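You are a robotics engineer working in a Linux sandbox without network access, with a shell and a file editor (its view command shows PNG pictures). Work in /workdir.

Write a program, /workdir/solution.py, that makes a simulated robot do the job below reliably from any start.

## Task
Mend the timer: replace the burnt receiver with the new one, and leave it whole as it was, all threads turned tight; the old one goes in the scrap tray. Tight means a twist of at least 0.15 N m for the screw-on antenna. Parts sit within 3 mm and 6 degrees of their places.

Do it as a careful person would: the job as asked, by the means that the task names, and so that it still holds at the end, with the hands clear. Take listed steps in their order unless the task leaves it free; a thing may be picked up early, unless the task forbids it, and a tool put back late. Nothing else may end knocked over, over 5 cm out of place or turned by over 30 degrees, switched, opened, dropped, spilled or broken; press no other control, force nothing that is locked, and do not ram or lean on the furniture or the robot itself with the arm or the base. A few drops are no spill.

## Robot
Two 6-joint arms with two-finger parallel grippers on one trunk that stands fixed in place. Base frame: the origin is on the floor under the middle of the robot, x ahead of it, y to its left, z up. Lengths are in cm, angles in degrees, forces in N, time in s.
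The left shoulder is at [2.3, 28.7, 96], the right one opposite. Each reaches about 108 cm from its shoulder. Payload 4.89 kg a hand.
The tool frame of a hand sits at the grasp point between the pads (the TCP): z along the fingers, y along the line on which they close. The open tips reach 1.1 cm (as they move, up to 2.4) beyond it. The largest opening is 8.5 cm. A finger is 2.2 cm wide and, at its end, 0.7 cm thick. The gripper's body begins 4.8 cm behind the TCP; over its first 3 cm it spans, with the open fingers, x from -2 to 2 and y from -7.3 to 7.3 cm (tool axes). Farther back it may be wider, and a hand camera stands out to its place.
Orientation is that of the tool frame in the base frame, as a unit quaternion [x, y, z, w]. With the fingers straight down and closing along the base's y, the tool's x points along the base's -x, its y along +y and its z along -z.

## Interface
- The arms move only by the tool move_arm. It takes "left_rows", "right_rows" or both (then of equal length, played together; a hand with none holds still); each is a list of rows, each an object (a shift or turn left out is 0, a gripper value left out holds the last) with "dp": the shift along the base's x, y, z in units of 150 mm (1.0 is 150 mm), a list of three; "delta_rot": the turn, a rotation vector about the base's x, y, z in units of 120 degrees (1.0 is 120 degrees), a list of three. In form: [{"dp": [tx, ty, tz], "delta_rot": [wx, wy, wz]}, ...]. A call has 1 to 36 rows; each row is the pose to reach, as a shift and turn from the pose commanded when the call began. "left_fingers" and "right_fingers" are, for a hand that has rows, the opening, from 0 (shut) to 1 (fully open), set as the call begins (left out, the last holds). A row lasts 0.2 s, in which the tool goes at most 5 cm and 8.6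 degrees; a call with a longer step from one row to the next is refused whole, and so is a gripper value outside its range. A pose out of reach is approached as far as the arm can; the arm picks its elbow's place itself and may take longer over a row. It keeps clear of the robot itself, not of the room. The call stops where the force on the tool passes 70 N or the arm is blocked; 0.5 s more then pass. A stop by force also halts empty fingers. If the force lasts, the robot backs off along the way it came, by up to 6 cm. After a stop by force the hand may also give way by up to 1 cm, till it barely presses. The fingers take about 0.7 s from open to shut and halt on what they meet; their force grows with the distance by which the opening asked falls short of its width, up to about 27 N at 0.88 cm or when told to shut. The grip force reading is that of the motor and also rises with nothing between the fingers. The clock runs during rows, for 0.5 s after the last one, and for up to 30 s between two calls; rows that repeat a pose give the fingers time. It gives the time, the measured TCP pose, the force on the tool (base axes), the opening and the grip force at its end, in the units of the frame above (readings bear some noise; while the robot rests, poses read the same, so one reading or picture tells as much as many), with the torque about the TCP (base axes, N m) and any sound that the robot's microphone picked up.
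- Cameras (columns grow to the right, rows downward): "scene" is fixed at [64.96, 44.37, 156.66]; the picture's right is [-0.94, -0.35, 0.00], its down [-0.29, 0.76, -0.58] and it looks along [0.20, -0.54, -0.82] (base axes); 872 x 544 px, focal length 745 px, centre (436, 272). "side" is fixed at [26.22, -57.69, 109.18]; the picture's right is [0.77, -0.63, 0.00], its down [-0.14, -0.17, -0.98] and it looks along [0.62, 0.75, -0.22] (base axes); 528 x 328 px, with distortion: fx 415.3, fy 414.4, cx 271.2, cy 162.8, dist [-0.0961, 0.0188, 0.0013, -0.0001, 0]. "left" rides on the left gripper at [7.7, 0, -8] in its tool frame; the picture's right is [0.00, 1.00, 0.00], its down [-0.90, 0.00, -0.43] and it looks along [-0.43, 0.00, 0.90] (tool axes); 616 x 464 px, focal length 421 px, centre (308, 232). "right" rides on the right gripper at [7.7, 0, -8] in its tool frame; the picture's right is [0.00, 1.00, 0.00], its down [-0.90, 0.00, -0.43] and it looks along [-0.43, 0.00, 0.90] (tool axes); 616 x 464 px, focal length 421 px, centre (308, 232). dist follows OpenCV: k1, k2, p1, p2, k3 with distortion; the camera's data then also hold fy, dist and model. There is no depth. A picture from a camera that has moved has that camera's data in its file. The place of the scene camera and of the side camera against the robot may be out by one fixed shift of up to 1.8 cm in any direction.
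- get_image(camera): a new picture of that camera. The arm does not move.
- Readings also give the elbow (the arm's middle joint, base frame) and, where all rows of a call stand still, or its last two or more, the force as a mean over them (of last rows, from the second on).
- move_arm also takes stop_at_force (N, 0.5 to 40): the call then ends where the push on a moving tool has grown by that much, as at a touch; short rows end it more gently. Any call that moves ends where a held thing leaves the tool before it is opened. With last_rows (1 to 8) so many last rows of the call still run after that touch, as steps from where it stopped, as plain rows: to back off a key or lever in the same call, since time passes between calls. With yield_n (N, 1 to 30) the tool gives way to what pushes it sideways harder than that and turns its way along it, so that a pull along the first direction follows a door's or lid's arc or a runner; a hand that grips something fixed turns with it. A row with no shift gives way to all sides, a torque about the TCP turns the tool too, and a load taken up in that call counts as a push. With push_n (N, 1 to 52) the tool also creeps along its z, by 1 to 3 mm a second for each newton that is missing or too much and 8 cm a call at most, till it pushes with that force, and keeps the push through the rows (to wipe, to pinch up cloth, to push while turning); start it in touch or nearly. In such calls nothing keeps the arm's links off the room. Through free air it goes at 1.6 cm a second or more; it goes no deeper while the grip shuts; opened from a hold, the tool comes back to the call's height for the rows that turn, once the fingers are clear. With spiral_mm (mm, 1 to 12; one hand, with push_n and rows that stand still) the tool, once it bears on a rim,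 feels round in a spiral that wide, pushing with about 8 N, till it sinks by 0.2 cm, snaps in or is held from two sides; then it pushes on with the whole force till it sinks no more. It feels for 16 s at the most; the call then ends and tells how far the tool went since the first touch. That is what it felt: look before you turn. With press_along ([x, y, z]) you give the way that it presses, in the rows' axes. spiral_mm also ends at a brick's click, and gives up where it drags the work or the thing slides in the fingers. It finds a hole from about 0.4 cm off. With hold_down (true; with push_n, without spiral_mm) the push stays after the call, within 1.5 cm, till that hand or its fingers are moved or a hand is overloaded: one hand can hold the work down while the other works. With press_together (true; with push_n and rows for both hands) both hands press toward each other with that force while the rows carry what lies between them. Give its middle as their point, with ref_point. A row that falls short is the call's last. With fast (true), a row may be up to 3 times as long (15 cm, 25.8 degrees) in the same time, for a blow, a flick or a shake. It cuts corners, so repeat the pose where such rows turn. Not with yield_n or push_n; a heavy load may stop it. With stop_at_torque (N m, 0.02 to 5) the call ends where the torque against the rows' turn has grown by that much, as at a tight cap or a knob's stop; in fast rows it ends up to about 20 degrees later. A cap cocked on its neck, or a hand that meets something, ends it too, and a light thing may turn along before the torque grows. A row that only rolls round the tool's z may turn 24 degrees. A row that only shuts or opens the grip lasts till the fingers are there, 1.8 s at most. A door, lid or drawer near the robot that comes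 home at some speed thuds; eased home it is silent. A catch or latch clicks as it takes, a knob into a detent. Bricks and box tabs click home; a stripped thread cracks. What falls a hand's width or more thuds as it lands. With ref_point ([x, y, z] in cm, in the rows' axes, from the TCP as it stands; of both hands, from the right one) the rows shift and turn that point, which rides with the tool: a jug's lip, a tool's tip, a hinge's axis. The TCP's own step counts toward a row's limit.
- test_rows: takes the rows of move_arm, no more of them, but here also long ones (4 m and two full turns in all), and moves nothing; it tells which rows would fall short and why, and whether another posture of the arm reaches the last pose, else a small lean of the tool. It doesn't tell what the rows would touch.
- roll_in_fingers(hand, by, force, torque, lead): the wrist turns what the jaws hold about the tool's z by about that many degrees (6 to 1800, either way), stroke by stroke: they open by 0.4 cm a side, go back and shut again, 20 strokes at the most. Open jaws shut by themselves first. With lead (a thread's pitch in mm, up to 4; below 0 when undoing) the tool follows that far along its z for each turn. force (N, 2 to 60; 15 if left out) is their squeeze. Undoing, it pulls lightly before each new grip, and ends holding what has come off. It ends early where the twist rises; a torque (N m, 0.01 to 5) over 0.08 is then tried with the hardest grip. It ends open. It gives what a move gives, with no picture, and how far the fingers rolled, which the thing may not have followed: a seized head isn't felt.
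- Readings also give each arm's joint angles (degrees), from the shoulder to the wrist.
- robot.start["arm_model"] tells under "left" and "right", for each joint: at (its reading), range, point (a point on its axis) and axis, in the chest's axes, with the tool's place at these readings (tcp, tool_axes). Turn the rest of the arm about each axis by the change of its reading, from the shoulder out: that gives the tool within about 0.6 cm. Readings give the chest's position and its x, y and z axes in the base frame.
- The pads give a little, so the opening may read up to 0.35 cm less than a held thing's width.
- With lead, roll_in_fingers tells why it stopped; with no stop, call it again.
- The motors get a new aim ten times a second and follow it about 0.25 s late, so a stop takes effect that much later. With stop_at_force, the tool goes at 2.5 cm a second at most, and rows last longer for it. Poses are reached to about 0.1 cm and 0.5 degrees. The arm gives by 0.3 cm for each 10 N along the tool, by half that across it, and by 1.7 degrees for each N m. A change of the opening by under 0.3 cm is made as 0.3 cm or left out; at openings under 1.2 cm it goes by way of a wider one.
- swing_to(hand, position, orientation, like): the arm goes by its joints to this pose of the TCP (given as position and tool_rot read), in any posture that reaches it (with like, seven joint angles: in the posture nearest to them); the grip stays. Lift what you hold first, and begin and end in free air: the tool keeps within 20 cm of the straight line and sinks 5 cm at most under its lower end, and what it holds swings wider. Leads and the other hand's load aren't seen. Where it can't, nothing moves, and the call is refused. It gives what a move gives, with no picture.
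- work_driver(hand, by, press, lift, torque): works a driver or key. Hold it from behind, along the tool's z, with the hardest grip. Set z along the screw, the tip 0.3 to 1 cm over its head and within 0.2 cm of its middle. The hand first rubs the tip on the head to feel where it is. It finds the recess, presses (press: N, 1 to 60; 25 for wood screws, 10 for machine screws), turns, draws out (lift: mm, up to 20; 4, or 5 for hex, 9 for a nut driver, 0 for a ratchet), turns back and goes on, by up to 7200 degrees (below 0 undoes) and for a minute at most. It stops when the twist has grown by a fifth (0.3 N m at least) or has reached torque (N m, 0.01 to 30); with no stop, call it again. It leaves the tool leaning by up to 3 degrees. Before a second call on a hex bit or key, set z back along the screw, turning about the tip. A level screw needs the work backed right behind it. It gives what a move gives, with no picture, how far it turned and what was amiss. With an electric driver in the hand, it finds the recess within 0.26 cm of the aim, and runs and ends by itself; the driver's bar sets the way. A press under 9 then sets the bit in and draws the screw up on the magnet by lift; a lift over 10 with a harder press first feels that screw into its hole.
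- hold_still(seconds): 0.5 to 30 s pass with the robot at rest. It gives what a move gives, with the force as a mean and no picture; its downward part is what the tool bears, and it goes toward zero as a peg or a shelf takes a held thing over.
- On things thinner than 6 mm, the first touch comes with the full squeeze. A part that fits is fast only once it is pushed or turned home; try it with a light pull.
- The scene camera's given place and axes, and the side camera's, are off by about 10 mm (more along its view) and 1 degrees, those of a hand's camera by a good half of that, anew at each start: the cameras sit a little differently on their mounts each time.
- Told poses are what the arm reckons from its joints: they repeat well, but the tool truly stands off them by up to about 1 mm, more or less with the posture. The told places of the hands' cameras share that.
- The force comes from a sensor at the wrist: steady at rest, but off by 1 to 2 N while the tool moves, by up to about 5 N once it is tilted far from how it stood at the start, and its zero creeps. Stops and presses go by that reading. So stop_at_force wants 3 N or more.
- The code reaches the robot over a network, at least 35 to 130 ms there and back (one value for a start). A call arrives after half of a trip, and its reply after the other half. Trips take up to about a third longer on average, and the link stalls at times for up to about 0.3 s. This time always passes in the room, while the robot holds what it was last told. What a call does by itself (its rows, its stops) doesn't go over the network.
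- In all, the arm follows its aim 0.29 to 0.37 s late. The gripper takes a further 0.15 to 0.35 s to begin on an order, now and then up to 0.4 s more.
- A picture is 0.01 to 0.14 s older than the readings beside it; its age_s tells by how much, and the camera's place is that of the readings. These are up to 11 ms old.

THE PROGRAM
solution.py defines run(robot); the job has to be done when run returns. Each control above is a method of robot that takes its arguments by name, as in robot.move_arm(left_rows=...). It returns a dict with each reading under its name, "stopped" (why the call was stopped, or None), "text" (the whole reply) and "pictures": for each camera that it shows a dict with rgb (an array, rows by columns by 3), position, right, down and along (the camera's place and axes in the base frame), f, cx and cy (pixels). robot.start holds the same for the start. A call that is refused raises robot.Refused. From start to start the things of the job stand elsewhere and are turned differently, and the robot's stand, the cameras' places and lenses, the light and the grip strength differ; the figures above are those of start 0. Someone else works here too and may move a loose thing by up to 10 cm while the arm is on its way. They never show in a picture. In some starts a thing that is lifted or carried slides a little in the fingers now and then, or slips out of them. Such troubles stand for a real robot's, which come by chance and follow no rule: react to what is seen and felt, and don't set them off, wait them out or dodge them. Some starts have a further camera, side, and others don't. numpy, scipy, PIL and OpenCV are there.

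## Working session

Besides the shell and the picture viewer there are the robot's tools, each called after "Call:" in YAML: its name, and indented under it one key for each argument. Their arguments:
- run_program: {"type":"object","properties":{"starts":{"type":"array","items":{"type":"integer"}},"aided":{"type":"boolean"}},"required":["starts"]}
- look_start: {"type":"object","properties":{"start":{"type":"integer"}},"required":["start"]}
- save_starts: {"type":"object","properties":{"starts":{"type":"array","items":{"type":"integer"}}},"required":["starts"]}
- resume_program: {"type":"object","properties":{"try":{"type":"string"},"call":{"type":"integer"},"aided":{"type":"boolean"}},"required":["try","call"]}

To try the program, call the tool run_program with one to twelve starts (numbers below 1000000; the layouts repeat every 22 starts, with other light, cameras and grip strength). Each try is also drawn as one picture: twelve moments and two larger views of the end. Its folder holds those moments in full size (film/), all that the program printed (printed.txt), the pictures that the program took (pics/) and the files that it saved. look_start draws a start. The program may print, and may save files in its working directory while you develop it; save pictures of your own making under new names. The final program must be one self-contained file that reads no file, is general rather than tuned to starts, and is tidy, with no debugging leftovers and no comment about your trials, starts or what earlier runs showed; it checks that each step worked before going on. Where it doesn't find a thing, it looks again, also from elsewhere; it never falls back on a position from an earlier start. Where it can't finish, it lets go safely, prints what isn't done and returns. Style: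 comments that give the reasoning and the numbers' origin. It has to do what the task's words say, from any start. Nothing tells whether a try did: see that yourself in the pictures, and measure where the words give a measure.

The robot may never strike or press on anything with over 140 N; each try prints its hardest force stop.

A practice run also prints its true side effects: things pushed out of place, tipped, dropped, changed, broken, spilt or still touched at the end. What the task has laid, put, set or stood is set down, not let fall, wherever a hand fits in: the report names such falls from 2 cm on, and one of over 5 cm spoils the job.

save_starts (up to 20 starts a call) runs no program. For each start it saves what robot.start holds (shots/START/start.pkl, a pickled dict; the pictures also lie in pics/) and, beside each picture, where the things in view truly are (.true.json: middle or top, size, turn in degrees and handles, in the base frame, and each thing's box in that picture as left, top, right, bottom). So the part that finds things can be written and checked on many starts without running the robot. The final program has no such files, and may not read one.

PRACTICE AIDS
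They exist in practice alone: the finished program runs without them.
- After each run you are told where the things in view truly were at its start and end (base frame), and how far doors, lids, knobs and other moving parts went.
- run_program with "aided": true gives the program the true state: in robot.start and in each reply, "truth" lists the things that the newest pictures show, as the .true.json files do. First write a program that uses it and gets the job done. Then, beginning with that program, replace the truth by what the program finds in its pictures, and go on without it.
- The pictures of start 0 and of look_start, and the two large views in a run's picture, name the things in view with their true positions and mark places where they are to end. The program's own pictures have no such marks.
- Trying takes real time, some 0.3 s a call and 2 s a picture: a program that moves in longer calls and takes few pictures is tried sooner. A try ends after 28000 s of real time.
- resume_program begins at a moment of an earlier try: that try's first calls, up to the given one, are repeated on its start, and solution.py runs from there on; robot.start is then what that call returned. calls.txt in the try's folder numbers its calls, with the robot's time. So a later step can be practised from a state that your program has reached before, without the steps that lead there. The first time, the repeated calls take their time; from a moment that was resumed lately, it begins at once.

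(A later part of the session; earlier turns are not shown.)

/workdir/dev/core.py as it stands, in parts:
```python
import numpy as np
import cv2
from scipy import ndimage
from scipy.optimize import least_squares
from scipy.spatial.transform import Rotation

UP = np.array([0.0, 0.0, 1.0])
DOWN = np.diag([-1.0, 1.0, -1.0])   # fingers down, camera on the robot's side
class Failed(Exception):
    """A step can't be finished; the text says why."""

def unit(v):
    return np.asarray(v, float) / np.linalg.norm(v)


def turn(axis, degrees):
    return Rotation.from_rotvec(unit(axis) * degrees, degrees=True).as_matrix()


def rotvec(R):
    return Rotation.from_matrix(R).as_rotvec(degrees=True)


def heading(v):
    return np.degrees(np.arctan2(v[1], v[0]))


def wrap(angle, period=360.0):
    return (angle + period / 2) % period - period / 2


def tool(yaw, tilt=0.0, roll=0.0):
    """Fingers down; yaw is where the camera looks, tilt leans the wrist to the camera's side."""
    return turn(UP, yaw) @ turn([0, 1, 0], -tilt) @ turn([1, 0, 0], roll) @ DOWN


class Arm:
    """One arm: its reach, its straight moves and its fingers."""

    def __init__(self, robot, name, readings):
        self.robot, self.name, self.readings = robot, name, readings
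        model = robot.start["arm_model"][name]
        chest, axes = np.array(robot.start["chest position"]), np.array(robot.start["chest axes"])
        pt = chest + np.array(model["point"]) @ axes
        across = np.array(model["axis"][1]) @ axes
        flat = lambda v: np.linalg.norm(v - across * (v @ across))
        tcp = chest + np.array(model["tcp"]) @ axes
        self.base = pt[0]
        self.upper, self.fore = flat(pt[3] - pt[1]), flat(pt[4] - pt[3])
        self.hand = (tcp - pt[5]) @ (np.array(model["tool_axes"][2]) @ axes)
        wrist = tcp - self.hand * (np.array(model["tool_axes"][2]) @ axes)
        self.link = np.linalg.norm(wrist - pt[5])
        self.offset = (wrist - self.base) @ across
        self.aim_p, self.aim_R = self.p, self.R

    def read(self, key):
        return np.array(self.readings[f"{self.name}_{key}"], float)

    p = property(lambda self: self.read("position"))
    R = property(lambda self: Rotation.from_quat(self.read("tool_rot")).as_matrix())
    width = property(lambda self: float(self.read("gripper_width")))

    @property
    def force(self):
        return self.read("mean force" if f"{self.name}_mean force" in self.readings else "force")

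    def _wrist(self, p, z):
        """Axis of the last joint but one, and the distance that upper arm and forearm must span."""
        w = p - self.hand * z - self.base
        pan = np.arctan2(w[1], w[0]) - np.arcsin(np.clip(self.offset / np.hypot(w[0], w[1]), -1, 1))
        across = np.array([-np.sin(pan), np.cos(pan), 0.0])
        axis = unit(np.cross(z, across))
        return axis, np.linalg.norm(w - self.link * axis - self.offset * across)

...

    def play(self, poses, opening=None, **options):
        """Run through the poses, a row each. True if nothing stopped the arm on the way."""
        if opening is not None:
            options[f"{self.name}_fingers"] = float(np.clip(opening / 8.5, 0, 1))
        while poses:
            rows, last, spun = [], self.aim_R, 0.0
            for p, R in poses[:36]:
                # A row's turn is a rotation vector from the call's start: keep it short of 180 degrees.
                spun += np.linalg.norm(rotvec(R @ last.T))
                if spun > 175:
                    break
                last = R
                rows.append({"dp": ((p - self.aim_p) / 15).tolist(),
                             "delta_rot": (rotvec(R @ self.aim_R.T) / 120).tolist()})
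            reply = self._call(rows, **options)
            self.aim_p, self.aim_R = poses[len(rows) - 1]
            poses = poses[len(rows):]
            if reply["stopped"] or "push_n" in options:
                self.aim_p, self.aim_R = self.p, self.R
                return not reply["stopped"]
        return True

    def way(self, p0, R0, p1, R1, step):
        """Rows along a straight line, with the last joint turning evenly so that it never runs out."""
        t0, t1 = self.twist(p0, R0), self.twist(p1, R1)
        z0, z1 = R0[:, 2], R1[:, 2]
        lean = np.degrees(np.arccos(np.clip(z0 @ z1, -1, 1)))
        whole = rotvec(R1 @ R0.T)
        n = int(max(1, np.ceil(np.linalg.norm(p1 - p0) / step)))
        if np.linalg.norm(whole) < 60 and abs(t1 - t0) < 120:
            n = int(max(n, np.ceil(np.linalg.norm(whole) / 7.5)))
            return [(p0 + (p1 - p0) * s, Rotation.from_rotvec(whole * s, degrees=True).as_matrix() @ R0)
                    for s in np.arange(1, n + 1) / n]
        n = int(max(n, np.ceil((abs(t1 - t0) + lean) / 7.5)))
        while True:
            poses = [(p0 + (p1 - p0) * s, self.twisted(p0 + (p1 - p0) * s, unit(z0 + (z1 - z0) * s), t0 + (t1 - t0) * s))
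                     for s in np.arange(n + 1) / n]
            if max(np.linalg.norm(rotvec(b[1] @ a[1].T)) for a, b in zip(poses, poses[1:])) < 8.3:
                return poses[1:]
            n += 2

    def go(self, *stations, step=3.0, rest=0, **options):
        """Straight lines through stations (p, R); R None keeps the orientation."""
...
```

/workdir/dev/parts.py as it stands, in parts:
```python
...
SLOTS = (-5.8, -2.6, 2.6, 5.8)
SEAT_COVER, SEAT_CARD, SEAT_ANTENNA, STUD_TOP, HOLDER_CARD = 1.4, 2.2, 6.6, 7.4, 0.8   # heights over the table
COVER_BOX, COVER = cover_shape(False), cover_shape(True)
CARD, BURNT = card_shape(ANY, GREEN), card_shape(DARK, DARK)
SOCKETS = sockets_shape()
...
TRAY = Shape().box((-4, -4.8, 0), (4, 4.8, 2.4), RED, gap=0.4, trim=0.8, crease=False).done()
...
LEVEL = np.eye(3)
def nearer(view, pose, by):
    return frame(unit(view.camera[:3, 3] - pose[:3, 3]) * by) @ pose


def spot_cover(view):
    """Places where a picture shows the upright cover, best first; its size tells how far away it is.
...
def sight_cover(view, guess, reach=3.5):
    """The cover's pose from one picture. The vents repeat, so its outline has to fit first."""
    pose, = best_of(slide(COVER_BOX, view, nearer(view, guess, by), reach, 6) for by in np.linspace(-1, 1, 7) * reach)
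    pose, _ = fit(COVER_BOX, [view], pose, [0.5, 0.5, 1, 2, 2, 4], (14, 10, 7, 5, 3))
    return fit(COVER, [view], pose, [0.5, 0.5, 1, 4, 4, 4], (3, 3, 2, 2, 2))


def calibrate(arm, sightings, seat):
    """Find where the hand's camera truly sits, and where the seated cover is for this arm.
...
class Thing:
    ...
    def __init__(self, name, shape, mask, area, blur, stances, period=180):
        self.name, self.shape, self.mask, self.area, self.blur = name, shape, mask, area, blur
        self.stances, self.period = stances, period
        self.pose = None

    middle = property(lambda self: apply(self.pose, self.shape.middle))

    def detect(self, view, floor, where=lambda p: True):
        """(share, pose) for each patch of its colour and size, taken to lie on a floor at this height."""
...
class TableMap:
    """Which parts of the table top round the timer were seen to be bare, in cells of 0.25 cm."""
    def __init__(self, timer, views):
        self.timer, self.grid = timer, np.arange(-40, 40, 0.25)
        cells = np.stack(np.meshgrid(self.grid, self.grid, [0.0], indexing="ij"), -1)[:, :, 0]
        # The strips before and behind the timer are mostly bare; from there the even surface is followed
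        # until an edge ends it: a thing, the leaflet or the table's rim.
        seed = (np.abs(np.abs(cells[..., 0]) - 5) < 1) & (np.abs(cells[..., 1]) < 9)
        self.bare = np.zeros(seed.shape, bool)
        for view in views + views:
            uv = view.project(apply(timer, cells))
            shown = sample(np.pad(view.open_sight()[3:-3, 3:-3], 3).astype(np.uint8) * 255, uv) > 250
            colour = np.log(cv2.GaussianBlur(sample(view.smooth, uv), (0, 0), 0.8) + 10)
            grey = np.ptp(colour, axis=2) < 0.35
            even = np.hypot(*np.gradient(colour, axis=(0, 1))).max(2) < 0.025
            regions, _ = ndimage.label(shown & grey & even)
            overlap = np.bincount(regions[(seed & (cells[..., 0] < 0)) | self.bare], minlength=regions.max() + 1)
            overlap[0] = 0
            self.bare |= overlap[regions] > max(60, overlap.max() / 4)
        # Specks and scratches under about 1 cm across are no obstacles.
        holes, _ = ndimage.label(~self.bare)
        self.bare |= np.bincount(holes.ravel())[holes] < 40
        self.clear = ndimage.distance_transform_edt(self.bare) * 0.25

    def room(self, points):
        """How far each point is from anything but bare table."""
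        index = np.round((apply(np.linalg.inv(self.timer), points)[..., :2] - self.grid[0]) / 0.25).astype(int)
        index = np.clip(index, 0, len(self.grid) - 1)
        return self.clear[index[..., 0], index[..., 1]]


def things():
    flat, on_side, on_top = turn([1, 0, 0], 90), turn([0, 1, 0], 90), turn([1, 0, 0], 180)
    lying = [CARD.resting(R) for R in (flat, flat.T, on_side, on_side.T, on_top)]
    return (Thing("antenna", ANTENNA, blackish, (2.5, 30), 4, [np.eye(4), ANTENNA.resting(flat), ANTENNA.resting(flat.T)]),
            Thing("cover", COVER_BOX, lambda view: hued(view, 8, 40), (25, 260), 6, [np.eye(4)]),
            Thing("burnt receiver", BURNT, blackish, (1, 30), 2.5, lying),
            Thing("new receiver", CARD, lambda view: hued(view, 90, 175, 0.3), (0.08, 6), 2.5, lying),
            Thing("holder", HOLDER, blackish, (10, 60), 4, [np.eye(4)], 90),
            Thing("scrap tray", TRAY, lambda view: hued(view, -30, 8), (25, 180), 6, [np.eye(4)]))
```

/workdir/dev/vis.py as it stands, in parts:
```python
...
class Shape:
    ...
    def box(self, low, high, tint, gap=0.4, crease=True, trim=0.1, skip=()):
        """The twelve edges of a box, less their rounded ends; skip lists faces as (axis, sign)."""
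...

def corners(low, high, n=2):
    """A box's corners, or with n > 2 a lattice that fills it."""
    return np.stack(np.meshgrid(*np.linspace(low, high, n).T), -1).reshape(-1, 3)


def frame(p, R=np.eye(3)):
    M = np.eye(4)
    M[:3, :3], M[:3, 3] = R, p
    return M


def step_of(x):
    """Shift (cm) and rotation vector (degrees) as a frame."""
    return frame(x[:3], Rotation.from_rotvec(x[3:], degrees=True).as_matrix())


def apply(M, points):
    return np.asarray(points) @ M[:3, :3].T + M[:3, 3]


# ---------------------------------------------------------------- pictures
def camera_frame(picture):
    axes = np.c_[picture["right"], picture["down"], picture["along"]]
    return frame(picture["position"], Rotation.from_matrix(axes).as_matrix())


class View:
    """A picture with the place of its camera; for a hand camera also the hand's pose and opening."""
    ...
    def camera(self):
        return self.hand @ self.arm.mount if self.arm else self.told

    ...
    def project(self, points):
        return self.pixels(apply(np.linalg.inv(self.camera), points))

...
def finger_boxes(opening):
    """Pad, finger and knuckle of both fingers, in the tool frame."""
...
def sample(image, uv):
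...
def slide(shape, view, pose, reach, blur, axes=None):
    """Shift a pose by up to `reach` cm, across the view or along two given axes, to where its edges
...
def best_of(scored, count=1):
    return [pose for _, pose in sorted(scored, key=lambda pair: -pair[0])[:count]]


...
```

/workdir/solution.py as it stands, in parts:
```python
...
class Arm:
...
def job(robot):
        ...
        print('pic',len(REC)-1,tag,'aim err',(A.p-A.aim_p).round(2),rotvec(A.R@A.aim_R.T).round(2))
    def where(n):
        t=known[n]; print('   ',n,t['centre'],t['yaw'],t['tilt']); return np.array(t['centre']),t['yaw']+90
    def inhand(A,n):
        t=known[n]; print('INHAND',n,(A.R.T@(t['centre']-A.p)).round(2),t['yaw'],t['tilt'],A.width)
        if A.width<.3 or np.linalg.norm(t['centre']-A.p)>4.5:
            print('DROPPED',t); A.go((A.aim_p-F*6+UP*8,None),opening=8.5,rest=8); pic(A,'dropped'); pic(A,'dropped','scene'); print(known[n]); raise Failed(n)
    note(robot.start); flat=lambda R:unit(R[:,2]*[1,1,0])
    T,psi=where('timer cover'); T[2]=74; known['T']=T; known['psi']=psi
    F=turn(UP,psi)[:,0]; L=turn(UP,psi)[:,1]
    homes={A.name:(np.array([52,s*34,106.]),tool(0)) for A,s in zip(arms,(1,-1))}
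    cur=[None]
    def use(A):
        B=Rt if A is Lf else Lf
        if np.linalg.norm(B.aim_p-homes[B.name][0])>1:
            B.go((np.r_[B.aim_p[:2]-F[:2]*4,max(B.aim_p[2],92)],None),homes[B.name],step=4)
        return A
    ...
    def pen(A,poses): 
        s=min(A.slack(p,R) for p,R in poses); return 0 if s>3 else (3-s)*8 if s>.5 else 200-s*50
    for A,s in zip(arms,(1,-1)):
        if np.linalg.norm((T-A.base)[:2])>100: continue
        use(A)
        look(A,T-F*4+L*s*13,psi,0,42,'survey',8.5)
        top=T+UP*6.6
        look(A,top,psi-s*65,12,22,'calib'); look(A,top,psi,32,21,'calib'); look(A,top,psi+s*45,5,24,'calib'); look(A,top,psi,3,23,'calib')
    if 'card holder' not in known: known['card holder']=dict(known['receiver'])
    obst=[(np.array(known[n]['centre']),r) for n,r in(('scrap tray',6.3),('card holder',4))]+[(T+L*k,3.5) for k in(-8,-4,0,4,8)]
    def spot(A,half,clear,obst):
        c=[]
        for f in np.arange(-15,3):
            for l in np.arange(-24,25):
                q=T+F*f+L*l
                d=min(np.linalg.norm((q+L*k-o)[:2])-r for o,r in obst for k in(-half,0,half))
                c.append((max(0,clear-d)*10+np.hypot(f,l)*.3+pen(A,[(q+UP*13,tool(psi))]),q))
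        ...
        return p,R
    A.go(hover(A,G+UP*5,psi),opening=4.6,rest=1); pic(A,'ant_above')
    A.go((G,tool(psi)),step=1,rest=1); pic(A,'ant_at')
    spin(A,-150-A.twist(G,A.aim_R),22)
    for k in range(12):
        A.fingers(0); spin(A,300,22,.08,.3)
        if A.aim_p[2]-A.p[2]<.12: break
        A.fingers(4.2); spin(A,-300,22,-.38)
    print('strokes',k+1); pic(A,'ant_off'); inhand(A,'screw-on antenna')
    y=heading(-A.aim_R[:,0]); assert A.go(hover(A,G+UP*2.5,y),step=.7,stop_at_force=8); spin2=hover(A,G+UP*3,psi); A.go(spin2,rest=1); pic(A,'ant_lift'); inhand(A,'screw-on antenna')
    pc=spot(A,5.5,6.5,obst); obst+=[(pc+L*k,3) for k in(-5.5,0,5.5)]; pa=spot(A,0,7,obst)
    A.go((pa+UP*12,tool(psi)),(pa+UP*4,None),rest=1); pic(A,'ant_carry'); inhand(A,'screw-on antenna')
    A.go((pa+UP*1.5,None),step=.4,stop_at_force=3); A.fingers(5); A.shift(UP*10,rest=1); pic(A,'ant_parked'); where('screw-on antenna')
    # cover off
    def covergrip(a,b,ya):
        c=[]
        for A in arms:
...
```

View /tmp/a.png

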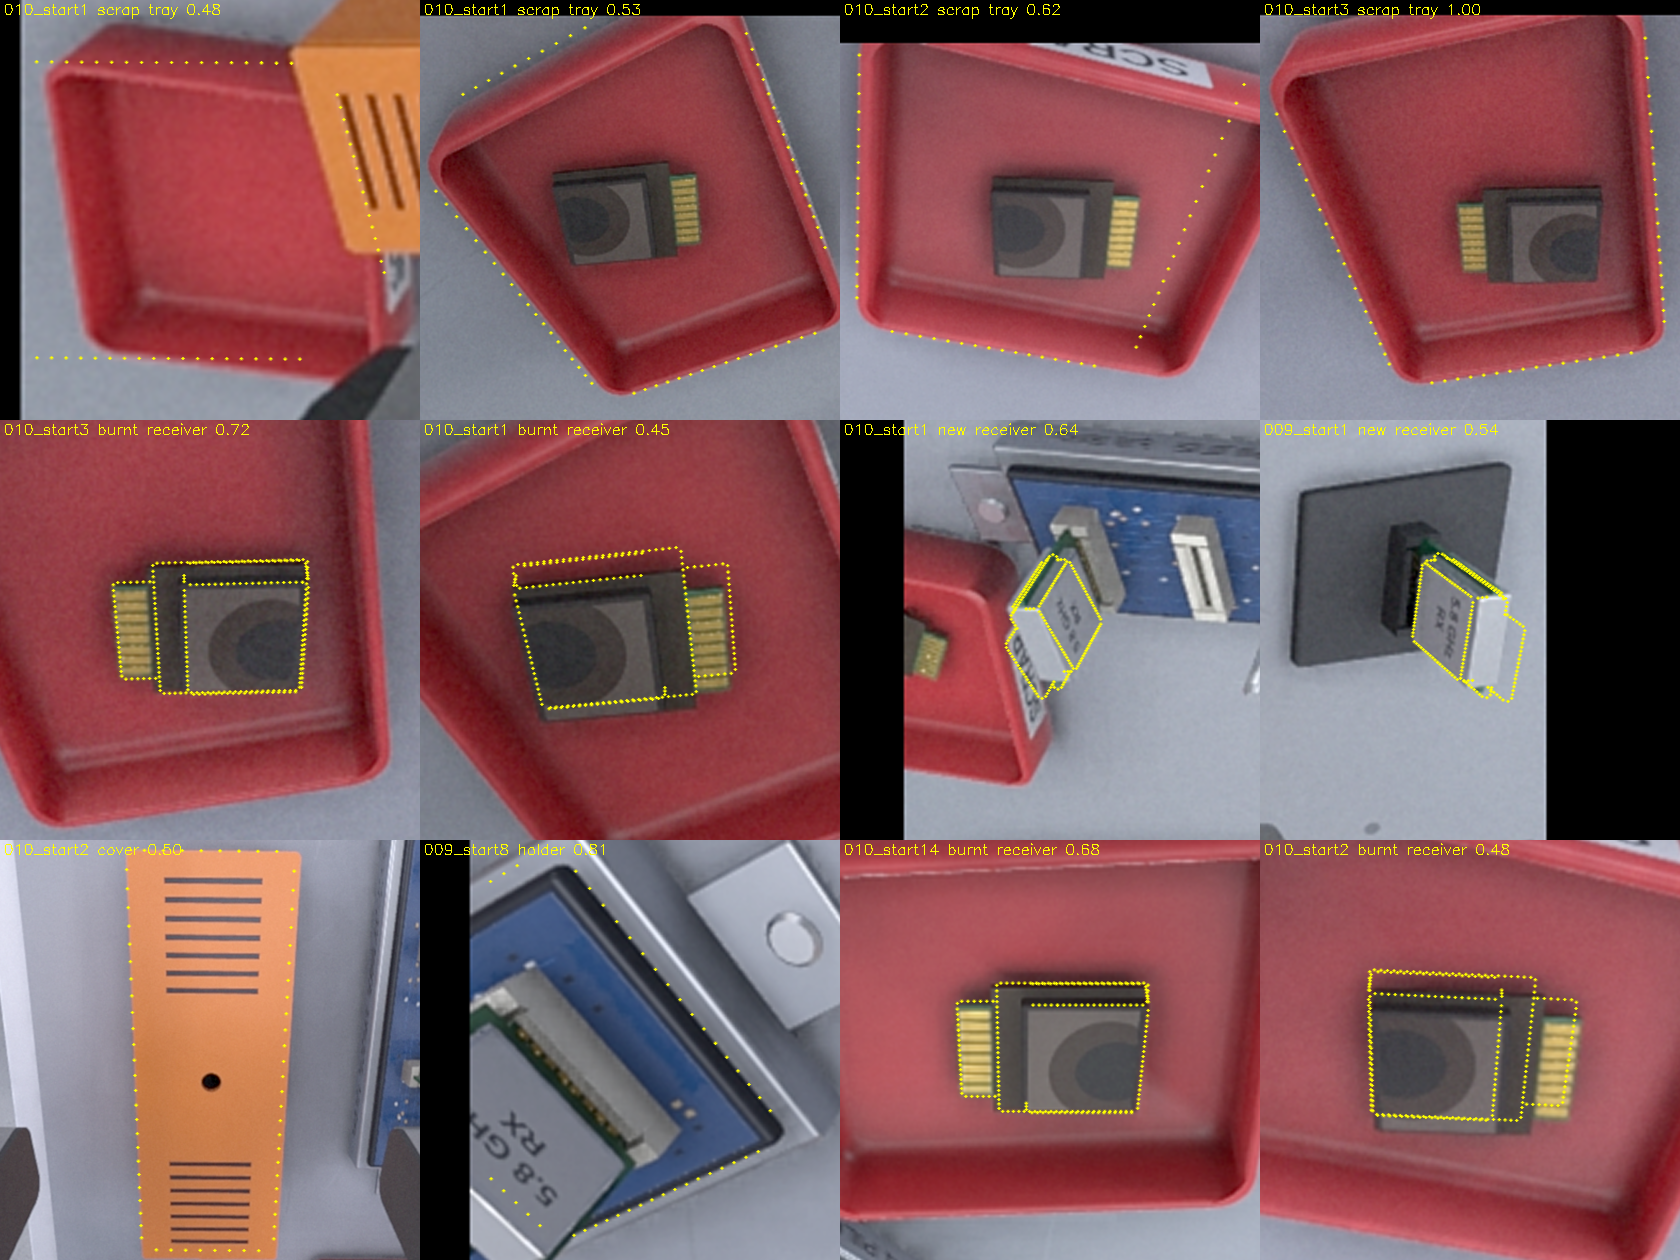

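```bash
cd /workdir; python3 - <<'E'
s=open('dev/core.py').read()
s=s.replace('''import numpy as np
import cv2
from scipy import ndimage
from scipy.optimize import least_squares
''','''from collections import namedtuple

import cv2
import numpy as np
from scipy import ndimage
from scipy.optimize import least_squares
from scipy.spatial import cKDTree
''')
s=s.replace('''def unit(v):''','''class Astray(Exception):
    """A thing is not where it was thought to be: it was moved, or it slipped out of the fingers."""


def unit(v):''')
s=s.replace('''        self.aim_p, self.aim_R = self.p, self.R

    def read(''','''        self.aim_p, self.aim_R = self.p, self.R
        self.mount = self.told_mount = np.linalg.inv(self.pose) @ camera_frame(robot.start["pictures"][name])
        self.timer = None                   # the timer's frame as this arm has measured it
        self.held = self.hold = None        # the thing in the fingers, and its pose in the tool frame
        self.held_width = 0.0

    def read(''')
s=s.replace('''    width = property(''','''    pose = property(lambda self: frame(self.p, self.R))
    width = property(''')
a=s.index('    def _wrist('); b=s.index('    def play(')
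s=s[:a]+'''    def picture(self):
        reply = self.robot.get_image(camera=self.name)
        return View(reply["pictures"][self.name], self)

    def _wrist(self, p, z):
        """Axis of the last joint but one, and the three wrist joints' places from the hand inward."""
        w = p - self.hand * z
        pan = np.radians(heading(w - self.base)) - np.arcsin(np.clip(self.offset / np.hypot(*(w - self.base)[:2]), -1, 1))
        across = np.array([-np.sin(pan), np.cos(pan), 0.0])
        axis = unit(np.cross(z, across))
        return axis, np.array([w, w - self.link * axis, w - self.link * axis - self.offset * across])

    def wrist_joints(self, pose):
        return self._wrist(pose[:3, 3], pose[:3, 2])[1]

    def slack(self, pose):
        """By how many cm the arm could stretch farther at this pose."""
        return self.upper + self.fore - np.linalg.norm(self.wrist_joints(pose)[2] - self.base)

    def leaned(self, pose, about=None, slack=0.6):
        """The pose with the wrist leaning toward the shoulder just enough to be in reach."""
        about = pose[:3, 3] if about is None else about
        axis = np.cross(-UP, about - self.base)
        for angle in range(46):
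            tried = frame(about, turn(axis, angle)) @ frame(-about) @ pose
            if self.slack(tried) > slack:
                break
        return tried

    def twist(self, p, R):
        """The last joint's angle at this pose, counted anticlockwise as seen from the wrist."""
        axis = self._wrist(p, R[:, 2])[0]
        return np.degrees(np.arctan2(np.cross(axis, R[:, 0]) @ R[:, 2], -axis @ R[:, 0]))

    def twisted(self, p, z, twist):
        x = turn(-z, twist) @ -self._wrist(p, z)[0]
        return np.c_[x, np.cross(z, x), z]

    def _call(self, rows, end, **options):
        """One move_arm call that is meant to end at `end`. True if nothing stopped it."""
        reply = self.robot.move_arm(**{f"{self.name}_rows": rows}, **options)
        self.readings.clear()
        self.readings.update(reply)
        self.aim_p, self.aim_R = (self.p, self.R) if reply["stopped"] or "push_n" in options else end
        if self.held:
            if "left the tool" in (reply["stopped"] or "") or self.width < self.held_width / 2:
                thing, self.held = self.held, None
                thing.pose, thing.known = self.pose @ self.hold, False
                raise Astray(f"the {thing.name} slipped out")
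            self.held.pose = self.pose @ self.hold
        return not reply["stopped"]

'''+s[b:]
a=s.index('    def play('); b=s.index('    def way(')
s=s[:a]+'''    def play(self, poses, opening=None, **options):
        """Run through the poses (p, R), a row each. True if nothing stopped the arm on the way."""
        if opening is not None:
            options[f"{self.name}_fingers"] = float(np.clip(opening / 8.5, 0, 1))
        while poses:
            rows, last, spun = [], self.aim_R, 0.0
            for p, R in poses[:36]:
                # A row's turn is a rotation vector from the call's start, which flips at 180 degrees.
                spun += np.linalg.norm(rotvec(R @ last.T))
                if spun > 175:
                    break
                last = R
                rows.append({"dp": ((p - self.aim_p) / 15).tolist(),
                             "delta_rot": (rotvec(R @ self.aim_R.T) / 120).tolist()})
            if not self._call(rows, poses[len(rows) - 1], **options):
                return False
            poses = poses[len(rows):]
        return True

'''+s[b:]
a=s.index('    def go(')
s=s[:a]+'''    def go(self, *stations, step=3.0, rest=1, **options):
        """Straight lines through the stations, `step` cm a row, and `rest` still rows to settle."""
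        poses, p, R = [], self.aim_p, self.aim_R
        for station in stations:
            poses += self.way(p, R, station[:3, 3], station[:3, :3], step)
            p, R = poses[-1]
        return self.play(poses + poses[-1:] * rest, **options)

    def shift(self, by, **options):
        return self.go(frame(self.aim_p + by, self.aim_R), **options)

    def steer(self, pose, **options):
        """Go to a pose nearby, making up for how far the arm now stands off its aim."""
        return self.go(frame(pose[:3, 3] + self.aim_p - self.p, pose[:3, :3] @ self.R.T @ self.aim_R), **options)

    def roll(self, degrees, step=22, rise=0.0, **options):
        """Turn the upright hand about its own axis, anticlockwise from above, while it rises."""
        n = int(np.ceil(abs(degrees) / step)) or 1
        rows = [{"dp": [0, 0, rise * k / n / 15], "delta_rot": [0, 0, degrees * k / n / 120]} for k in range(1, n + 1)]
        return self._call(rows, (self.aim_p + UP * rise, turn(UP, degrees) @ self.aim_R), **options)

    def press(self, force, spiral):
        """Push straight down, feeling round for the hole if the held part bears on its rim."""
        return self.play([(self.aim_p, self.aim_R)] * 3, push_n=force, spiral_mm=spiral, press_along=[0, 0, -1])

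    def fingers(self, opening):
        """A single still row lasts until the fingers have arrived."""
        self.play([(self.aim_p, self.aim_R)], opening=opening)
        return self.width

    def let_go(self, opening):
        self.held = None
        self.fingers(opening)
'''
# frames move to core
v=open('dev/vis.py').read()
a=v.index('def corners('); b=v.index('# ---------------------------------------------------------------- pictures')
geo=v[a:b]; v=v[:a]+v[b:]
open('dev/vis.py','w').write(v)
s=s.replace('class Arm:',geo+'''def raised(pose, by):
    return frame(UP * by) @ pose


# ---------------------------------------------------------------- the arms
class Arm:''')
open('dev/core.py','w').write(s)
p=open('dev/parts.py').read()
p=p.replace('''        self.pose = None

    middle''','''        self.pose, self.known = None, False

    middle''')
p=p.replace('''        self.clear = ndimage.distance_transform_edt(self.bare) * 0.25
''','''        self.clear = ndimage.distance_transform_edt(self.bare) * 0.25
        # The bare table ends at the leaflet's foot; things before it only ever make it seem nearer.
        along = np.flatnonzero(np.abs(self.grid) < 16)
        ends = np.where(self.bare[:, along], self.grid[:, None], -40).max(0)
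        lines = [(slope, np.percentile(ends - slope * self.grid[along], 80)) for slope in np.linspace(-0.4, 0.4, 41)]
        self.leaflet = max(lines, key=lambda line: np.sum(np.abs(ends - line[0] * self.grid[along] - line[1]) < 0.5))

    def into_leaflet(self, points):
        """How far points lie behind the leaflet's face, which leans back by nearly 30 degrees."""
        x, y, z = np.moveaxis(apply(np.linalg.inv(self.timer), points), -1, 0)
        return x - self.leaflet[0] * y - self.leaflet[1] - 0.5 * z
''')
open('dev/parts.py','w').write(p)
E
cat > dev/job.py <<'E'


# ---------------------------------------------------------------- grips
# pose: the tool in the thing's frame; width: what the shut fingers should read; cost: how much it is disliked.
Grip = namedtuple("Grip", "pose opening width cost")


def grip_at(point, R, back, opening, width, cost):
    return Grip(frame(np.array(point) - R[:, 2] * back, R), opening, width, cost)


# Across the cover's middle. Leaning the other way would bring the camera too near its top.
COVER_GRIPS = [grip_at([0, 0, 4.1], tool(yaw, tilt), 0, 8.0, 5.6, -tilt / 2)
               for yaw in (90, -90) for tilt in (0, -10, -20, -30)]
# By the card's faces, with the tips just short of the can's middle. Opened wider than 1.45 cm, or leaning
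# less than 22 degrees, a finger's shoulder would meet the stud beside the inner slots.
FACE_GRIPS = [grip_at([0, 0, 2.6], tool(yaw, tilt), 1.95, 1.45, 0.8, (tilt - 22) / 2)
              for yaw in (0, 180) for tilt in (22, 28, 35)]
ANTENNA_GRIP = grip_at([0, 0, 2.7], tool(0), 0, 4.6, 2.75, 0)


def hand_boxes(opening):
    """Fingers, gripper body, wrist, camera and cable plug in the tool frame."""
    rest = [((-2, -7.3, -7.8), (2, 7.3, -4.8)), ((-4.2, -4.5, -24), (4.2, 4.5, -7.8)),
            ((4, -2, -12), (10, 2, -7.2)), ((-7, -2.5, -13), (-3, 2.5, -8.5))]
    return finger_boxes(opening) + [(np.array(low, float), np.array(high, float)) for low, high in rest]


def skin(low, high, gap=0.5):
    """Points on the top and the sides of a box."""
    x, y, z = np.meshgrid(*(np.linspace(a, b, 2 + int((b - a) / gap)) for a, b in zip(low, high)), indexing="ij")
    outer = np.ones(x.shape, bool)
    outer[1:-1, 1:-1, :-1] = False
    return np.c_[x[outer], y[outer], z[outer]]


TIMER_SKIN = np.concatenate([skin((-2.8, -7.9, 0), (2.8, 7.9, 2.1)), skin((-1.2, -10.2, 0), (1.2, 10.2, 0.5)),
                             skin((-0.3, -0.3, 2.1), (0.3, 0.3, STUD_TOP))])
TRAY_SKIN = skin(TRAY.low, TRAY.high)
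TRAY_SKIN[(np.abs(TRAY_SKIN[:, :2]) < TRAY.high[:2] - 0.55).all(1), 2] = TRAY_FLOOR


# ---------------------------------------------------------------- the job
class Job:
    def __init__(self, robot):
        self.robot = robot
        readings = dict(robot.start)
        self.arms = [Arm(robot, name, readings) for name in ("left", "right")]
        # An idle hand waits before its own shoulder, a little under its first height.
        self.homes = {arm: frame([arm.base[0] + 46, arm.base[1] * 0.8, arm.p[2] - 5], DOWN) for arm in self.arms}
        self.able = []                      # the arms that reach the timer and whose cameras are calibrated
        self.things = self.antenna, self.cover, self.burnt, self.card, self.holder, self.tray = things()
        self.timer = self.map = self.slot = None

    table = property(lambda self: self.timer[2, 3])
    facing = property(lambda self: heading(self.timer[:3, 0]))

    def on_timer(self, arm, height, along=0.0):
        return (arm.timer if arm else self.timer) @ frame([0, along, height])

    # ------------------------------------------------------------ getting about
    def safe_height(self, arm):
        """The TCP height at which hand and load pass 1.3 cm over the timer, the tallest thing about."""
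        top = max([STUD_TOP] + [thing.shape.high[2] + thing.pose[2, 3] - self.table for thing in (self.antenna, self.cover)
                                if thing.known and thing is not arm.held])
        load = arm.p[2] - apply(arm.held.pose, arm.held.shape.at)[:, 2].min() if arm.held else 0
        return self.table + top + max(load, 2.6) + 1.3

    def over(self, arm, pose):
        return arm.leaned(raised(pose, max(0, self.safe_height(arm) - pose[2, 3])))

    def send_home(self, arm):
        here = frame(arm.aim_p, arm.aim_R)
        if np.linalg.norm(arm.aim_p - self.homes[arm][:3, 3]) > 1:
            arm.go(*([self.over(arm, here)] if self.timer is not None else []), self.homes[arm], step=4, rest=0)

    def travel(self, arm, pose, **options):
        """Up, across and down to a pose, with the other arm out of the way."""
        for other in self.arms:
            if other is not arm:
                self.send_home(other)
        here = frame(arm.aim_p, arm.aim_R)
        far = np.linalg.norm((pose - here)[:2, 3]) > 1.5 or np.linalg.norm(rotvec(pose[:3, :3] @ arm.aim_R.T)) > 20
        via = [self.over(arm, end) for end in (here, pose) if far and end[2, 3] < self.safe_height(arm) - 0.3]
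        if not arm.go(*via, pose, step=2.5 if arm.held else 4, **options):
            raise Failed(f"the {arm.name} arm was stopped on its way ({arm.readings['stopped']})")

    def viewpoint(self, arm, target, yaw, tilt, distance):
        """The hand's pose for a picture of a point, with the point a little above the picture's middle."""
        R = tool(yaw, tilt)
        eye = target - R @ arm.mount[:3, :3] @ unit([0, -0.08, 1]) * distance
        return arm.leaned(frame(eye - R @ arm.mount[:3, 3], R), target, 1.0)

    def look(self, arm, target, yaw=None, tilt=0, distance=22):
        """A picture of a point, from farther off if the hand would come too near to something."""
        for extra in range(0, 21, 2):
            pose = self.viewpoint(arm, target, self.facing if yaw is None else yaw, tilt, distance + extra)
            if self.overlap(arm, pose, 8.5, self.obstacles()) < -1.5:
                break
        self.travel(arm, pose, opening=8.5)
        return arm.picture()

    def nearest_arm(self, point):
        return max(self.able, key=lambda arm: arm.slack(frame(point + UP * 10, DOWN)))

    # ------------------------------------------------------------ what is in the way
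    def good_cards(self, arm=None):
        return [self.on_timer(arm, SEAT_CARD, y) for y in SLOTS if y != self.slot]

    def obstacles(self, but=None):
        points = [apply(self.timer, TIMER_SKIN)] + [apply(pose, skin(CARD.low, CARD.high)) for pose in self.good_cards()]
        for thing in self.things:
            if thing.known and thing is not but:
                points.append(apply(thing.pose, TRAY_SKIN if thing is self.tray else skin(thing.shape.low, thing.shape.high)))
        return np.concatenate(points)

    def overlap(self, arm, pose, opening, obstacles):
        """How deep the hand at this pose would be in the table, the leaflet or an obstacle; below 0 it is clear."""
        boxes = hand_boxes(opening)
        points = apply(pose, np.concatenate([corners(low, high) for low, high in boxes]))
        wrist = arm.wrist_joints(pose)                   # the wrist's housings are about 6 cm in radius
        depths = [self.table - points[:, 2].min(), self.table + 6 - wrist[:, 2].min()]
        if self.map:
            depths += [self.map.into_leaflet(points).max(), self.map.into_leaflet(wrist).max() + 6]
        near = apply(np.linalg.inv(pose), obstacles[np.linalg.norm(obstacles - pose[:3, 3], axis=1) < 16])
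        if len(near):
            depths += [np.minimum(near - low, high - near).min(1).max() for low, high in boxes]
        return max(depths)

    def hardship(self, arm, pose, grip, rise, obstacles):
        """A cost for holding a thing at this tool pose and lifting it straight by `rise`; inf if it can't be."""
        slack = min(arm.slack(pose), arm.slack(raised(pose, rise)))
        twist = abs(arm.twist(pose[:3, 3], pose[:3, :3]))
        if slack < 0.3 or twist > 165 or pose[2, 2] > -0.45:
            return np.inf
        overlap = self.overlap(arm, pose, grip.opening, obstacles)
        return np.inf if overlap > 0.35 else 6 * max(0, 3 - slack) + 0.02 * twist + 25 * max(0, overlap + 0.1)

    def plan(self, thing, pose, grips, goals, rise):
        """The easiest (cost, arm, grip, goal) for taking a thing from a pose to one of the (cost, goal)s."""
        obstacles, best = self.obstacles(thing), (np.inf, None, None, None)
        for arm in self.able:
            for grip in grips:
                first = grip.cost + self.hardship(arm, pose @ grip.pose, grip, rise, obstacles)
                for extra, goal in goals:
                    if first + extra < best[0]:
                        cost = first + extra + self.hardship(arm, goal @ grip.pose, grip, rise, obstacles)
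                        best = min(best, (cost, arm, grip, goal), key=lambda option: option[0])
        return best

    def free_spots(self, thing, half_length, wanted, count=12):
        """(cost, pose) for bare places near the timer, parallel to it, with `wanted` cm round the thing's axis."""
        grid = np.stack(np.meshgrid(np.arange(-24, 4.0), np.arange(-28, 29.0), [0.0]), -1).reshape(-1, 3)
        axis = apply(self.timer, grid[:, None] + np.outer(np.linspace(-half_length, half_length, 5), [0, 1, 0]))
        room = np.minimum(self.map.room(axis), cKDTree(self.obstacles(thing)[:, :2]).query(axis[..., :2])[0]).min(1)
        cost = 8 * np.maximum(0, wanted - room) + 0.3 * np.linalg.norm(grid, axis=1)
        cost[room < wanted - 3] = np.inf
        spots = []
        while len(spots) < count and np.isfinite(cost.min()):
            k = cost.argmin()
            spots.append((cost[k], self.timer @ frame(grid[k])))
            cost[np.linalg.norm(grid - grid[k], axis=1) < 3] = np.inf
        if not spots:
            raise Failed(f"there is no free place for the {thing.name}")
        return spots

    # ------------------------------------------------------------ finding things
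    def hiding(self, but, arm):
        """What may stand between a camera and the thing it looks at."""
        return ([(thing.shape, thing.pose) for thing in (self.cover, self.burnt, self.card) if thing.known and thing is not but]
                + [(CARD, pose) for pose in self.good_cards(arm)])

    def cover_guesses(self):
        """Where the cover may be: by the fixed cameras, then with the arms aside, then by the hands' cameras."""
        pictures = self.robot.start["pictures"]
        fixed = [name for name in ("scene", "side") if name in pictures]
        for name in fixed:
            yield from spot_cover(View(pictures[name]))[:1]
        for arm in self.arms:
            self.send_home(arm)
        for name in fixed:
            yield from spot_cover(View(self.robot.get_image(camera=name)["pictures"][name]))[:2]
        for arm in self.arms:
            for yaw in (0, -40, 40):
                arm.go(frame(self.homes[arm][:3, 3] + UP * 5, tool(yaw, 15)))
                yield from spot_cover(arm.picture())[:2]
            self.send_home(arm)

    def survey(self, arm, seat):
        """Two wide pictures and four close ones from all round; they calibrate this arm's camera.

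        Returns the pictures, or none if they don't show the cover at about this seat.
        """
        views, sightings = [], []
        top, side = apply(seat, UP * 5.2), 1 if arm.name == "left" else -1
        wide = [(apply(seat, [-4, along * side, -SEAT_COVER]), 0, 0, 42) for along in (13, -13)]
        close = [(top, -65 * side, 12, 22), (top, 0, 32, 21), (top, 45 * side, 5, 24), (top, 0, 3, 23)]
        arm.mount, misfit = arm.told_mount, np.inf
        for target, yaw, tilt, distance in wide[:1] + close + wide[1:]:
            pose = self.viewpoint(arm, target, self.facing + yaw, tilt, distance)
            if arm.slack(pose) < 0.5 or pose[2, 2] > -0.65 or (views and distance > 40 and len(self.able) + (arm is self.arms[0]) > 0
                                                              and self.both_reach):
                continue
            if not views:
                # Until a hand's camera has confirmed the place, the hand stays above all that stands on the table.
                pose = arm.leaned(raised(pose, max(0, self.homes[arm][2, 3] - pose[2, 3])), target, 1.0)
            self.travel(arm, pose, opening=8.5)
            views.append(arm.picture())
            seen, share = sight_cover(views[-1], seat, 2.0 if sightings else 5.0)
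            if share > 0.7:
                sightings.append((views[-1].hand, np.linalg.inv(views[-1].camera) @ seen))
                seat, misfit = calibrate(arm, sightings, seat)
                top = apply(seat, UP * 5.2)
            elif not sightings:
                return []
        if len(sightings) < 3 or misfit > 0.25:
            return []
        arm.timer = raised(seat, -SEAT_COVER)
        return views

    def find_timer(self):
        for seat in self.cover_guesses():
            # The timer's x points to its back, away from the robot.
            if seat[:3, 0] @ seat[:3, 3] < 0:
                seat = seat @ frame([0, 0, 0], turn(UP, 180))
            self.timer, views = raised(seat, -SEAT_COVER), []
            self.antenna.pose, self.antenna.known = self.on_timer(None, SEAT_ANTENNA), True
            near = [arm for arm in self.arms if arm.slack(frame(seat[:3, 3] + UP * 8, DOWN)) > -6]
            self.both_reach = len(near) == 2
            for arm in near:
                seen = self.survey(arm, self.on_timer(None, SEAT_COVER))
                if seen:
                    views += seen
                    self.able.append(arm)
                    self.timer = arm.timer
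            if self.able:
                break
            self.timer, self.antenna.known = None, False
        else:
            raise Failed("the timer was not found")
        self.cover.pose, self.cover.known = self.on_timer(None, SEAT_COVER), True
        self.antenna.pose = self.on_timer(None, SEAT_ANTENNA)
        self.map = TableMap(self.timer, views)
        for thing in (self.tray, self.holder):
            found = [hit for view in views if view.camera[2, 3] > self.table + 30
                     for hit in thing.detect(view, self.table, self.on_table)]
            if found:
                thing.pose = best_of(found)[0]
                thing.known = max(share for share, _ in found) > 0.6

    def on_table(self, point):
        """Whether a point lies on this table, before the leaflet and not on the timer."""
        x, y, _ = apply(np.linalg.inv(self.timer), point)
        return -26 < x and abs(y) < 33 and self.map.into_leaflet(point) < 1.5 and not (abs(x) < 2.8 and abs(y) < 7.9)

    def track(self, arm, thing, views, least=0.55):
        """Measure a thing anew where it was last seen."""
        shape, blur = thing.shape, thing.blur
        starts = [thing.pose, slide(shape, views[-1], thing.pose, 0.7, blur, LEVEL[:2])[1]]
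        spread = [0.4, 0.4, 0.05, 0, 0, 0 if thing is self.antenna else 4]
        pose, share = max((fit(shape, views, start, spread, (blur + 1, 3, 2, 2), self.hiding(thing, arm), LEVEL)
                           for start in starts), key=lambda pair: pair[1])
        if share < least:
            thing.known = False
            raise Astray(f"the {thing.name} is not where it was")
        thing.pose = pose

    def find(self, thing):
        """Look for a thing round the place where it was, and confirm it from nearer and from another side."""
        centre = self.timer[:3, 3] if thing.pose is None else np.r_[thing.middle[:2], self.table]
        places = [centre] + [apply(self.timer, [x, y, 0]) for x in (-11, 1) for y in (-20, 0, 20)]
        for place in sorted(places, key=lambda place: np.linalg.norm(place - centre)):
            arm = self.nearest_arm(place)
            view = self.look(arm, place, tilt=-5, distance=32)
            for share, pose in thing.detect(view, self.table, self.on_table)[:3]:
                if share < 0.4:
                    break
                middle = apply(pose, thing.shape.middle)
                closer = self.look(arm, middle, self.facing + 30, 0, 16 + thing.shape.high[1])
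                again = thing.detect(closer, self.table, lambda point: np.linalg.norm((point - middle)[:2]) < 5)
                if again and again[0][0] > 0.6:
                    before, thing.pose, thing.known = thing.pose, again[0][1], True
                    # Of the poses that look the same, the one turned least from before is meant.
                    if before is not None and thing.pose[2, 2] > 0.9:
                        turned = heading(thing.pose[:3, 0]) - heading(before[:3, 0])
                        thing.pose = thing.pose @ frame([0, 0, 0], turn(UP, wrap(turned, thing.period) - turned))
                    return
        raise Failed(f"the {thing.name} was not found")

    def measure_board(self, arm, views):
        """The sockets give the timer's place more exactly than the cover, which has 1 mm of play."""
        pose, share = fit(SOCKETS, views, arm.timer, [0.2, 0.2, 0.04, 0, 0, 0.5], (5, 3, 2, 2), self.hiding(None, arm))
        if share > 0.4:
            arm.timer = pose

    def measure_hold(self, arm, view):
        """See how the held thing sits; between flat pads it can only slide and turn in their plane."""
        thing = arm.held
        shape = COVER if thing is self.cover else thing.shape
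        pivot = frame(apply(arm.hold, shape.middle))
        tries = []
        for x, z, pitch in corners((-0.5, -0.5, -7), (0.5, 0.5, 7), 3):
            start = view.hand @ pivot @ step_of([x, 0, z, 0, pitch, 0]) @ np.linalg.inv(pivot) @ arm.hold
            pose, share = fit(shape, [view], start, [0.3, 0.04, 0.3, 0.4, 3, 0.4], (6, 4, 2, 2), axes=view.hand[:3, :3])
            tries.append((share - 0.03 * np.linalg.norm((pose - view.hand @ arm.hold)[:3, 3]), pose))
        if max(share for share, _ in tries) > 0.45:
            thing.pose = best_of(tries)[0]
            arm.hold = np.linalg.inv(view.hand) @ thing.pose

    # ------------------------------------------------------------ taking and putting
    def pick(self, arm, thing, grip, check):
        """Close in on a thing in three stages and grip it; check(view) measures its pose anew each time."""
        back = lambda by: thing.pose @ grip.pose @ frame([0, 0, -by])
        clear = 3.6 if grip.opening < 4 else thing.shape.high[2] + 1.5
        self.travel(arm, self.over(arm, back(clear)), opening=grip.opening)
        check(arm.picture())
        if self.over(arm, back(clear))[2, 3] > back(clear)[2, 3] + 1.5:
            arm.go(arm.leaned(back(clear)), step=2)
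            check(arm.picture())
        try:
            if not arm.steer(back(0), step=0.8, stop_at_force=5):
                thing.known = False
                raise Astray(f"the fingers met something on the way to the {thing.name}")
            check(arm.picture())
            off = (np.linalg.inv(arm.pose) @ back(0))[:3, 3]
            if np.linalg.norm(off) > 0.6:
                raise Astray(f"the {thing.name} has moved")
            if np.linalg.norm(off) > 0.12:
                arm.steer(back(0), step=0.3, stop_at_force=5)
            if abs(arm.fingers(0) - grip.width + 0.15) > 0.4:
                arm.fingers(grip.opening)
                thing.known = False
                raise Astray(f"the fingers did not shut on the {thing.name}")
        except Astray:
            self.withdraw(arm, clear)
            raise
        self.take(arm, thing)

    def take(self, arm, thing):
        """Note what the shut fingers hold; they have squared it up between them."""
        hold = np.linalg.inv(arm.pose) @ thing.pose
        axis = max(hold[:3, :2].T, key=lambda axis: abs(axis[1]))
        skew = np.cross(axis * np.sign(axis[1]), [0, 1, 0])
        middle = apply(hold, thing.shape.middle)
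        arm.hold = frame(middle * [1, 0, 1], Rotation.from_rotvec(skew).as_matrix()) @ frame(-middle) @ hold
        arm.held, arm.held_width = thing, arm.width

    def withdraw(self, arm, by):
        arm.go(arm.leaned(frame(arm.aim_p - arm.aim_R[:, 2] * by, arm.aim_R), slack=0.3), step=1.5)

    def lift(self, arm, by, limit):
        """Straight up, but never pulling harder than `limit` N."""
        pose = arm.leaned(raised(frame(arm.aim_p, arm.aim_R), by), slack=0.05)
        return arm.go(pose, step=0.5, rest=0, stop_at_force=limit)

    def set_down(self, arm, goal, opening):
        """Lower the held thing till it bears on its place and let go. False, still holding, if it bears too high."""
        thing = arm.held
        aim = lambda: goal @ np.linalg.inv(arm.hold)
        self.travel(arm, arm.leaned(raised(aim(), 5.5)))
        self.measure_hold(arm, arm.picture())
        arm.go(raised(aim(), -0.8), step=0.5, rest=0, stop_at_force=3.5)
        if arm.p[2] - aim()[2, 3] > 0.7:
            self.lift(arm, 2, 10)
            return False
        arm.let_go(opening)
        self.withdraw(arm, thing.shape.high[2] + 2)
        return True

    def park(self, arm, grip, spots):
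        thing = arm.held
        for _ in range(4):
            obstacles = self.obstacles(thing)
            costs = [cost + self.hardship(arm, spot @ grip.pose, grip, 6, obstacles) for cost, spot in spots]
            if not np.isfinite(min(costs, default=np.inf)):
                break
            spot = spots[int(np.argmin(costs))][1]
            if self.set_down(arm, spot, grip.opening):
                self.track(arm, thing, [arm.picture()])
                return
            spots = [other for other in spots if np.linalg.norm((other[1] - spot)[:3, 3]) > 6]
        raise Failed(f"there is no free place for the {thing.name}")

    # ------------------------------------------------------------ the six steps
    def antenna_arm(self):
        return max(self.able, key=lambda arm: arm.slack(self.on_timer(arm, SEAT_ANTENNA) @ ANTENNA_GRIP.pose))

    def antenna_off(self):
        arm, antenna = self.antenna_arm(), self.antenna
        antenna.pose = self.on_timer(arm, SEAT_ANTENNA)
        self.travel(arm, self.over(arm, antenna.pose @ ANTENNA_GRIP.pose), opening=ANTENNA_GRIP.opening)
        self.track(arm, antenna, [arm.picture()])
        if not arm.steer(antenna.pose @ ANTENNA_GRIP.pose, step=0.8, stop_at_force=5):
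            raise Failed("the fingers could not get round the antenna")
        height = arm.aim_p[2]
        # Strokes of 300 degrees on a thread of 1 mm pitch and about six turns. After each, a pull of
        # 0.3 cm: the hand follows it only if the antenna is off.
        for _ in range(14):
            arm.roll(-150 - arm.twist(arm.aim_p, arm.aim_R), rise=height - arm.aim_p[2])
            if abs(arm.fingers(0) - ANTENNA_GRIP.width) > 0.5:
                raise Failed("the fingers did not shut on the antenna")
            arm.roll(300, rise=0.08)
            before = arm.p[2]
            arm.shift(UP * 0.3)
            if arm.p[2] - before > 0.18:
                antenna.pose = frame([*arm.p[:2], arm.timer[2, 3] + SEAT_ANTENNA + 0.6 + arm.p[2] - before],
                                     arm.R @ DOWN)
                self.take(arm, antenna)
                if self.lift(arm, 1.2, 8):
                    break
                arm.held = None
            arm.shift(UP * (before - arm.p[2] if arm.readings["stopped"] else -0.3), rest=0)
            arm.fingers(4.2)
        else:
            raise Failed("the antenna does not come off")
        arm.roll(self.facing - heading(-arm.aim_R[:, 0]) if False else -arm.twist(arm.aim_p, arm.aim_R))
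        # The cover needs the best place, so the antenna keeps off it.
        seated = self.cover.pose
        self.cover.pose = self.plan(self.cover, seated, COVER_GRIPS, self.free_spots(self.cover, 5.5, 6.5), 7)[3]
        if self.cover.pose is None:
            raise Failed("there is no free place for the cover")
        spots = self.free_spots(antenna, 0, 6)
        self.cover.pose = seated
        self.park(arm, ANTENNA_GRIP, spots)

    def cover_off(self):
        cover = self.cover
        spots = self.free_spots(cover, 5.5, 6.5)
        _, arm, grip, _ = self.plan(cover, cover.pose, COVER_GRIPS, spots, 7)
        if not arm:
            raise Failed("no hand reaches the cover")
        cover.pose = self.on_timer(arm, SEAT_COVER)
        self.pick(arm, cover, grip, lambda view: self.track(arm, cover, [view]))
        if not self.lift(arm, STUD_TOP - SEAT_COVER + 0.8, 15):
            raise Failed("the cover does not lift")
        self.park(arm, grip, spots)

    def see_board(self, arm):
        views = [self.look(arm, apply(arm.timer, UP * 3.5), self.facing + yaw, tilt, 19) for yaw, tilt in ((20, -5), (0, 15))]
        self.measure_board(arm, views)
        return views

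    def burnt_out(self):
        burnt, tray = self.burnt, self.tray
        if not tray.known:
            self.find(tray)
        arm = self.nearest_arm(tray.middle)
        views = self.see_board(arm)
        # The burnt receiver is the one whose can is black instead of bright metal.
        top = corners((-0.9, -0.2, 3.8), (0.9, 0.2, 3.8), 4)
        shine = [np.median([sample(view.smooth, view.project(apply(self.on_timer(arm, SEAT_CARD, y), top))) for view in views])
                 for y in SLOTS]
        if min(shine) > 0.65 * np.median(shine):
            raise Failed("no receiver looks burnt")
        self.slot = SLOTS[int(np.argmin(shine))]
        burnt.pose, burnt.known = self.on_timer(arm, SEAT_CARD, self.slot), True
        in_tray = lambda: [(0, tray.pose @ frame(UP * TRAY_FLOOR, turn(UP, yaw))) for yaw in range(0, 360, 15)]
        _, chosen, grip, goal = self.plan(burnt, burnt.pose, FACE_GRIPS, in_tray(), 5)
        if not chosen:
            raise Failed("no hand reaches both the burnt receiver and the tray")
        if chosen is not arm:
            arm = chosen
            self.see_board(arm)

        def check(view):
            self.measure_board(arm, [view])
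            burnt.pose = self.on_timer(arm, SEAT_CARD, self.slot)

        self.pick(arm, burnt, grip, check)
        if not self.lift(arm, 1.6, 30):
            raise Failed("the burnt receiver does not come out")
        self.travel(arm, self.over(arm, goal @ np.linalg.inv(arm.hold)))
        self.track(arm, tray, [arm.picture()], 0.4)
        if not self.set_down(arm, frame(apply(tray.pose, UP * TRAY_FLOOR), goal[:3, :3]), 2.6):
            raise Failed("the burnt receiver did not reach the tray's floor")
        burnt.known = False

    def new_in(self):
        card, holder = self.card, self.holder
        arm = self.nearest_arm(holder.middle if holder.known else self.timer[:3, 3])
        if not holder.known:
            self.find(holder)
        view = self.look(arm, holder.middle + UP * 2, self.facing + 25, 0, 20)
        self.track(arm, holder, [view])
        # The holder is square: the card in it tells which way its slot runs.
        fits = [(fit(CARD, [view], holder.pose @ frame(UP * HOLDER_CARD, turn(UP, yaw)), [0.15, 0.15, 0.1, 2, 2, 2], (4, 3, 2))[1],
                 holder.pose @ frame([0, 0, 0], turn(UP, yaw))) for yaw in (0, 90)]
        holder.pose = best_of(fits)[0]
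        card.pose, card.known = holder.pose @ frame(UP * HOLDER_CARD), True
        seats = [(0, self.on_timer(None, SEAT_CARD, self.slot) @ frame([0, 0, 0], turn(UP, yaw))) for yaw in (0, 180)]
        _, arm, grip, goal = self.plan(card, card.pose, FACE_GRIPS, seats, 5)
        if not arm:
            raise Failed("no hand reaches both the new receiver and its socket")

        def check(view):
            self.track(arm, holder, [view])
            card.pose = holder.pose @ frame(UP * HOLDER_CARD)

        self.pick(arm, card, grip, check)
        self.lift(arm, 1.6, 10)
        flip = np.linalg.inv(self.on_timer(None, SEAT_CARD, self.slot)) @ goal
        aim = lambda: self.on_timer(arm, SEAT_CARD, self.slot) @ flip @ np.linalg.inv(arm.hold)
        self.travel(arm, self.over(arm, aim()))
        for height in (2.6, 1.1):
            view = arm.picture()
            self.measure_hold(arm, view)
            self.measure_board(arm, [view])
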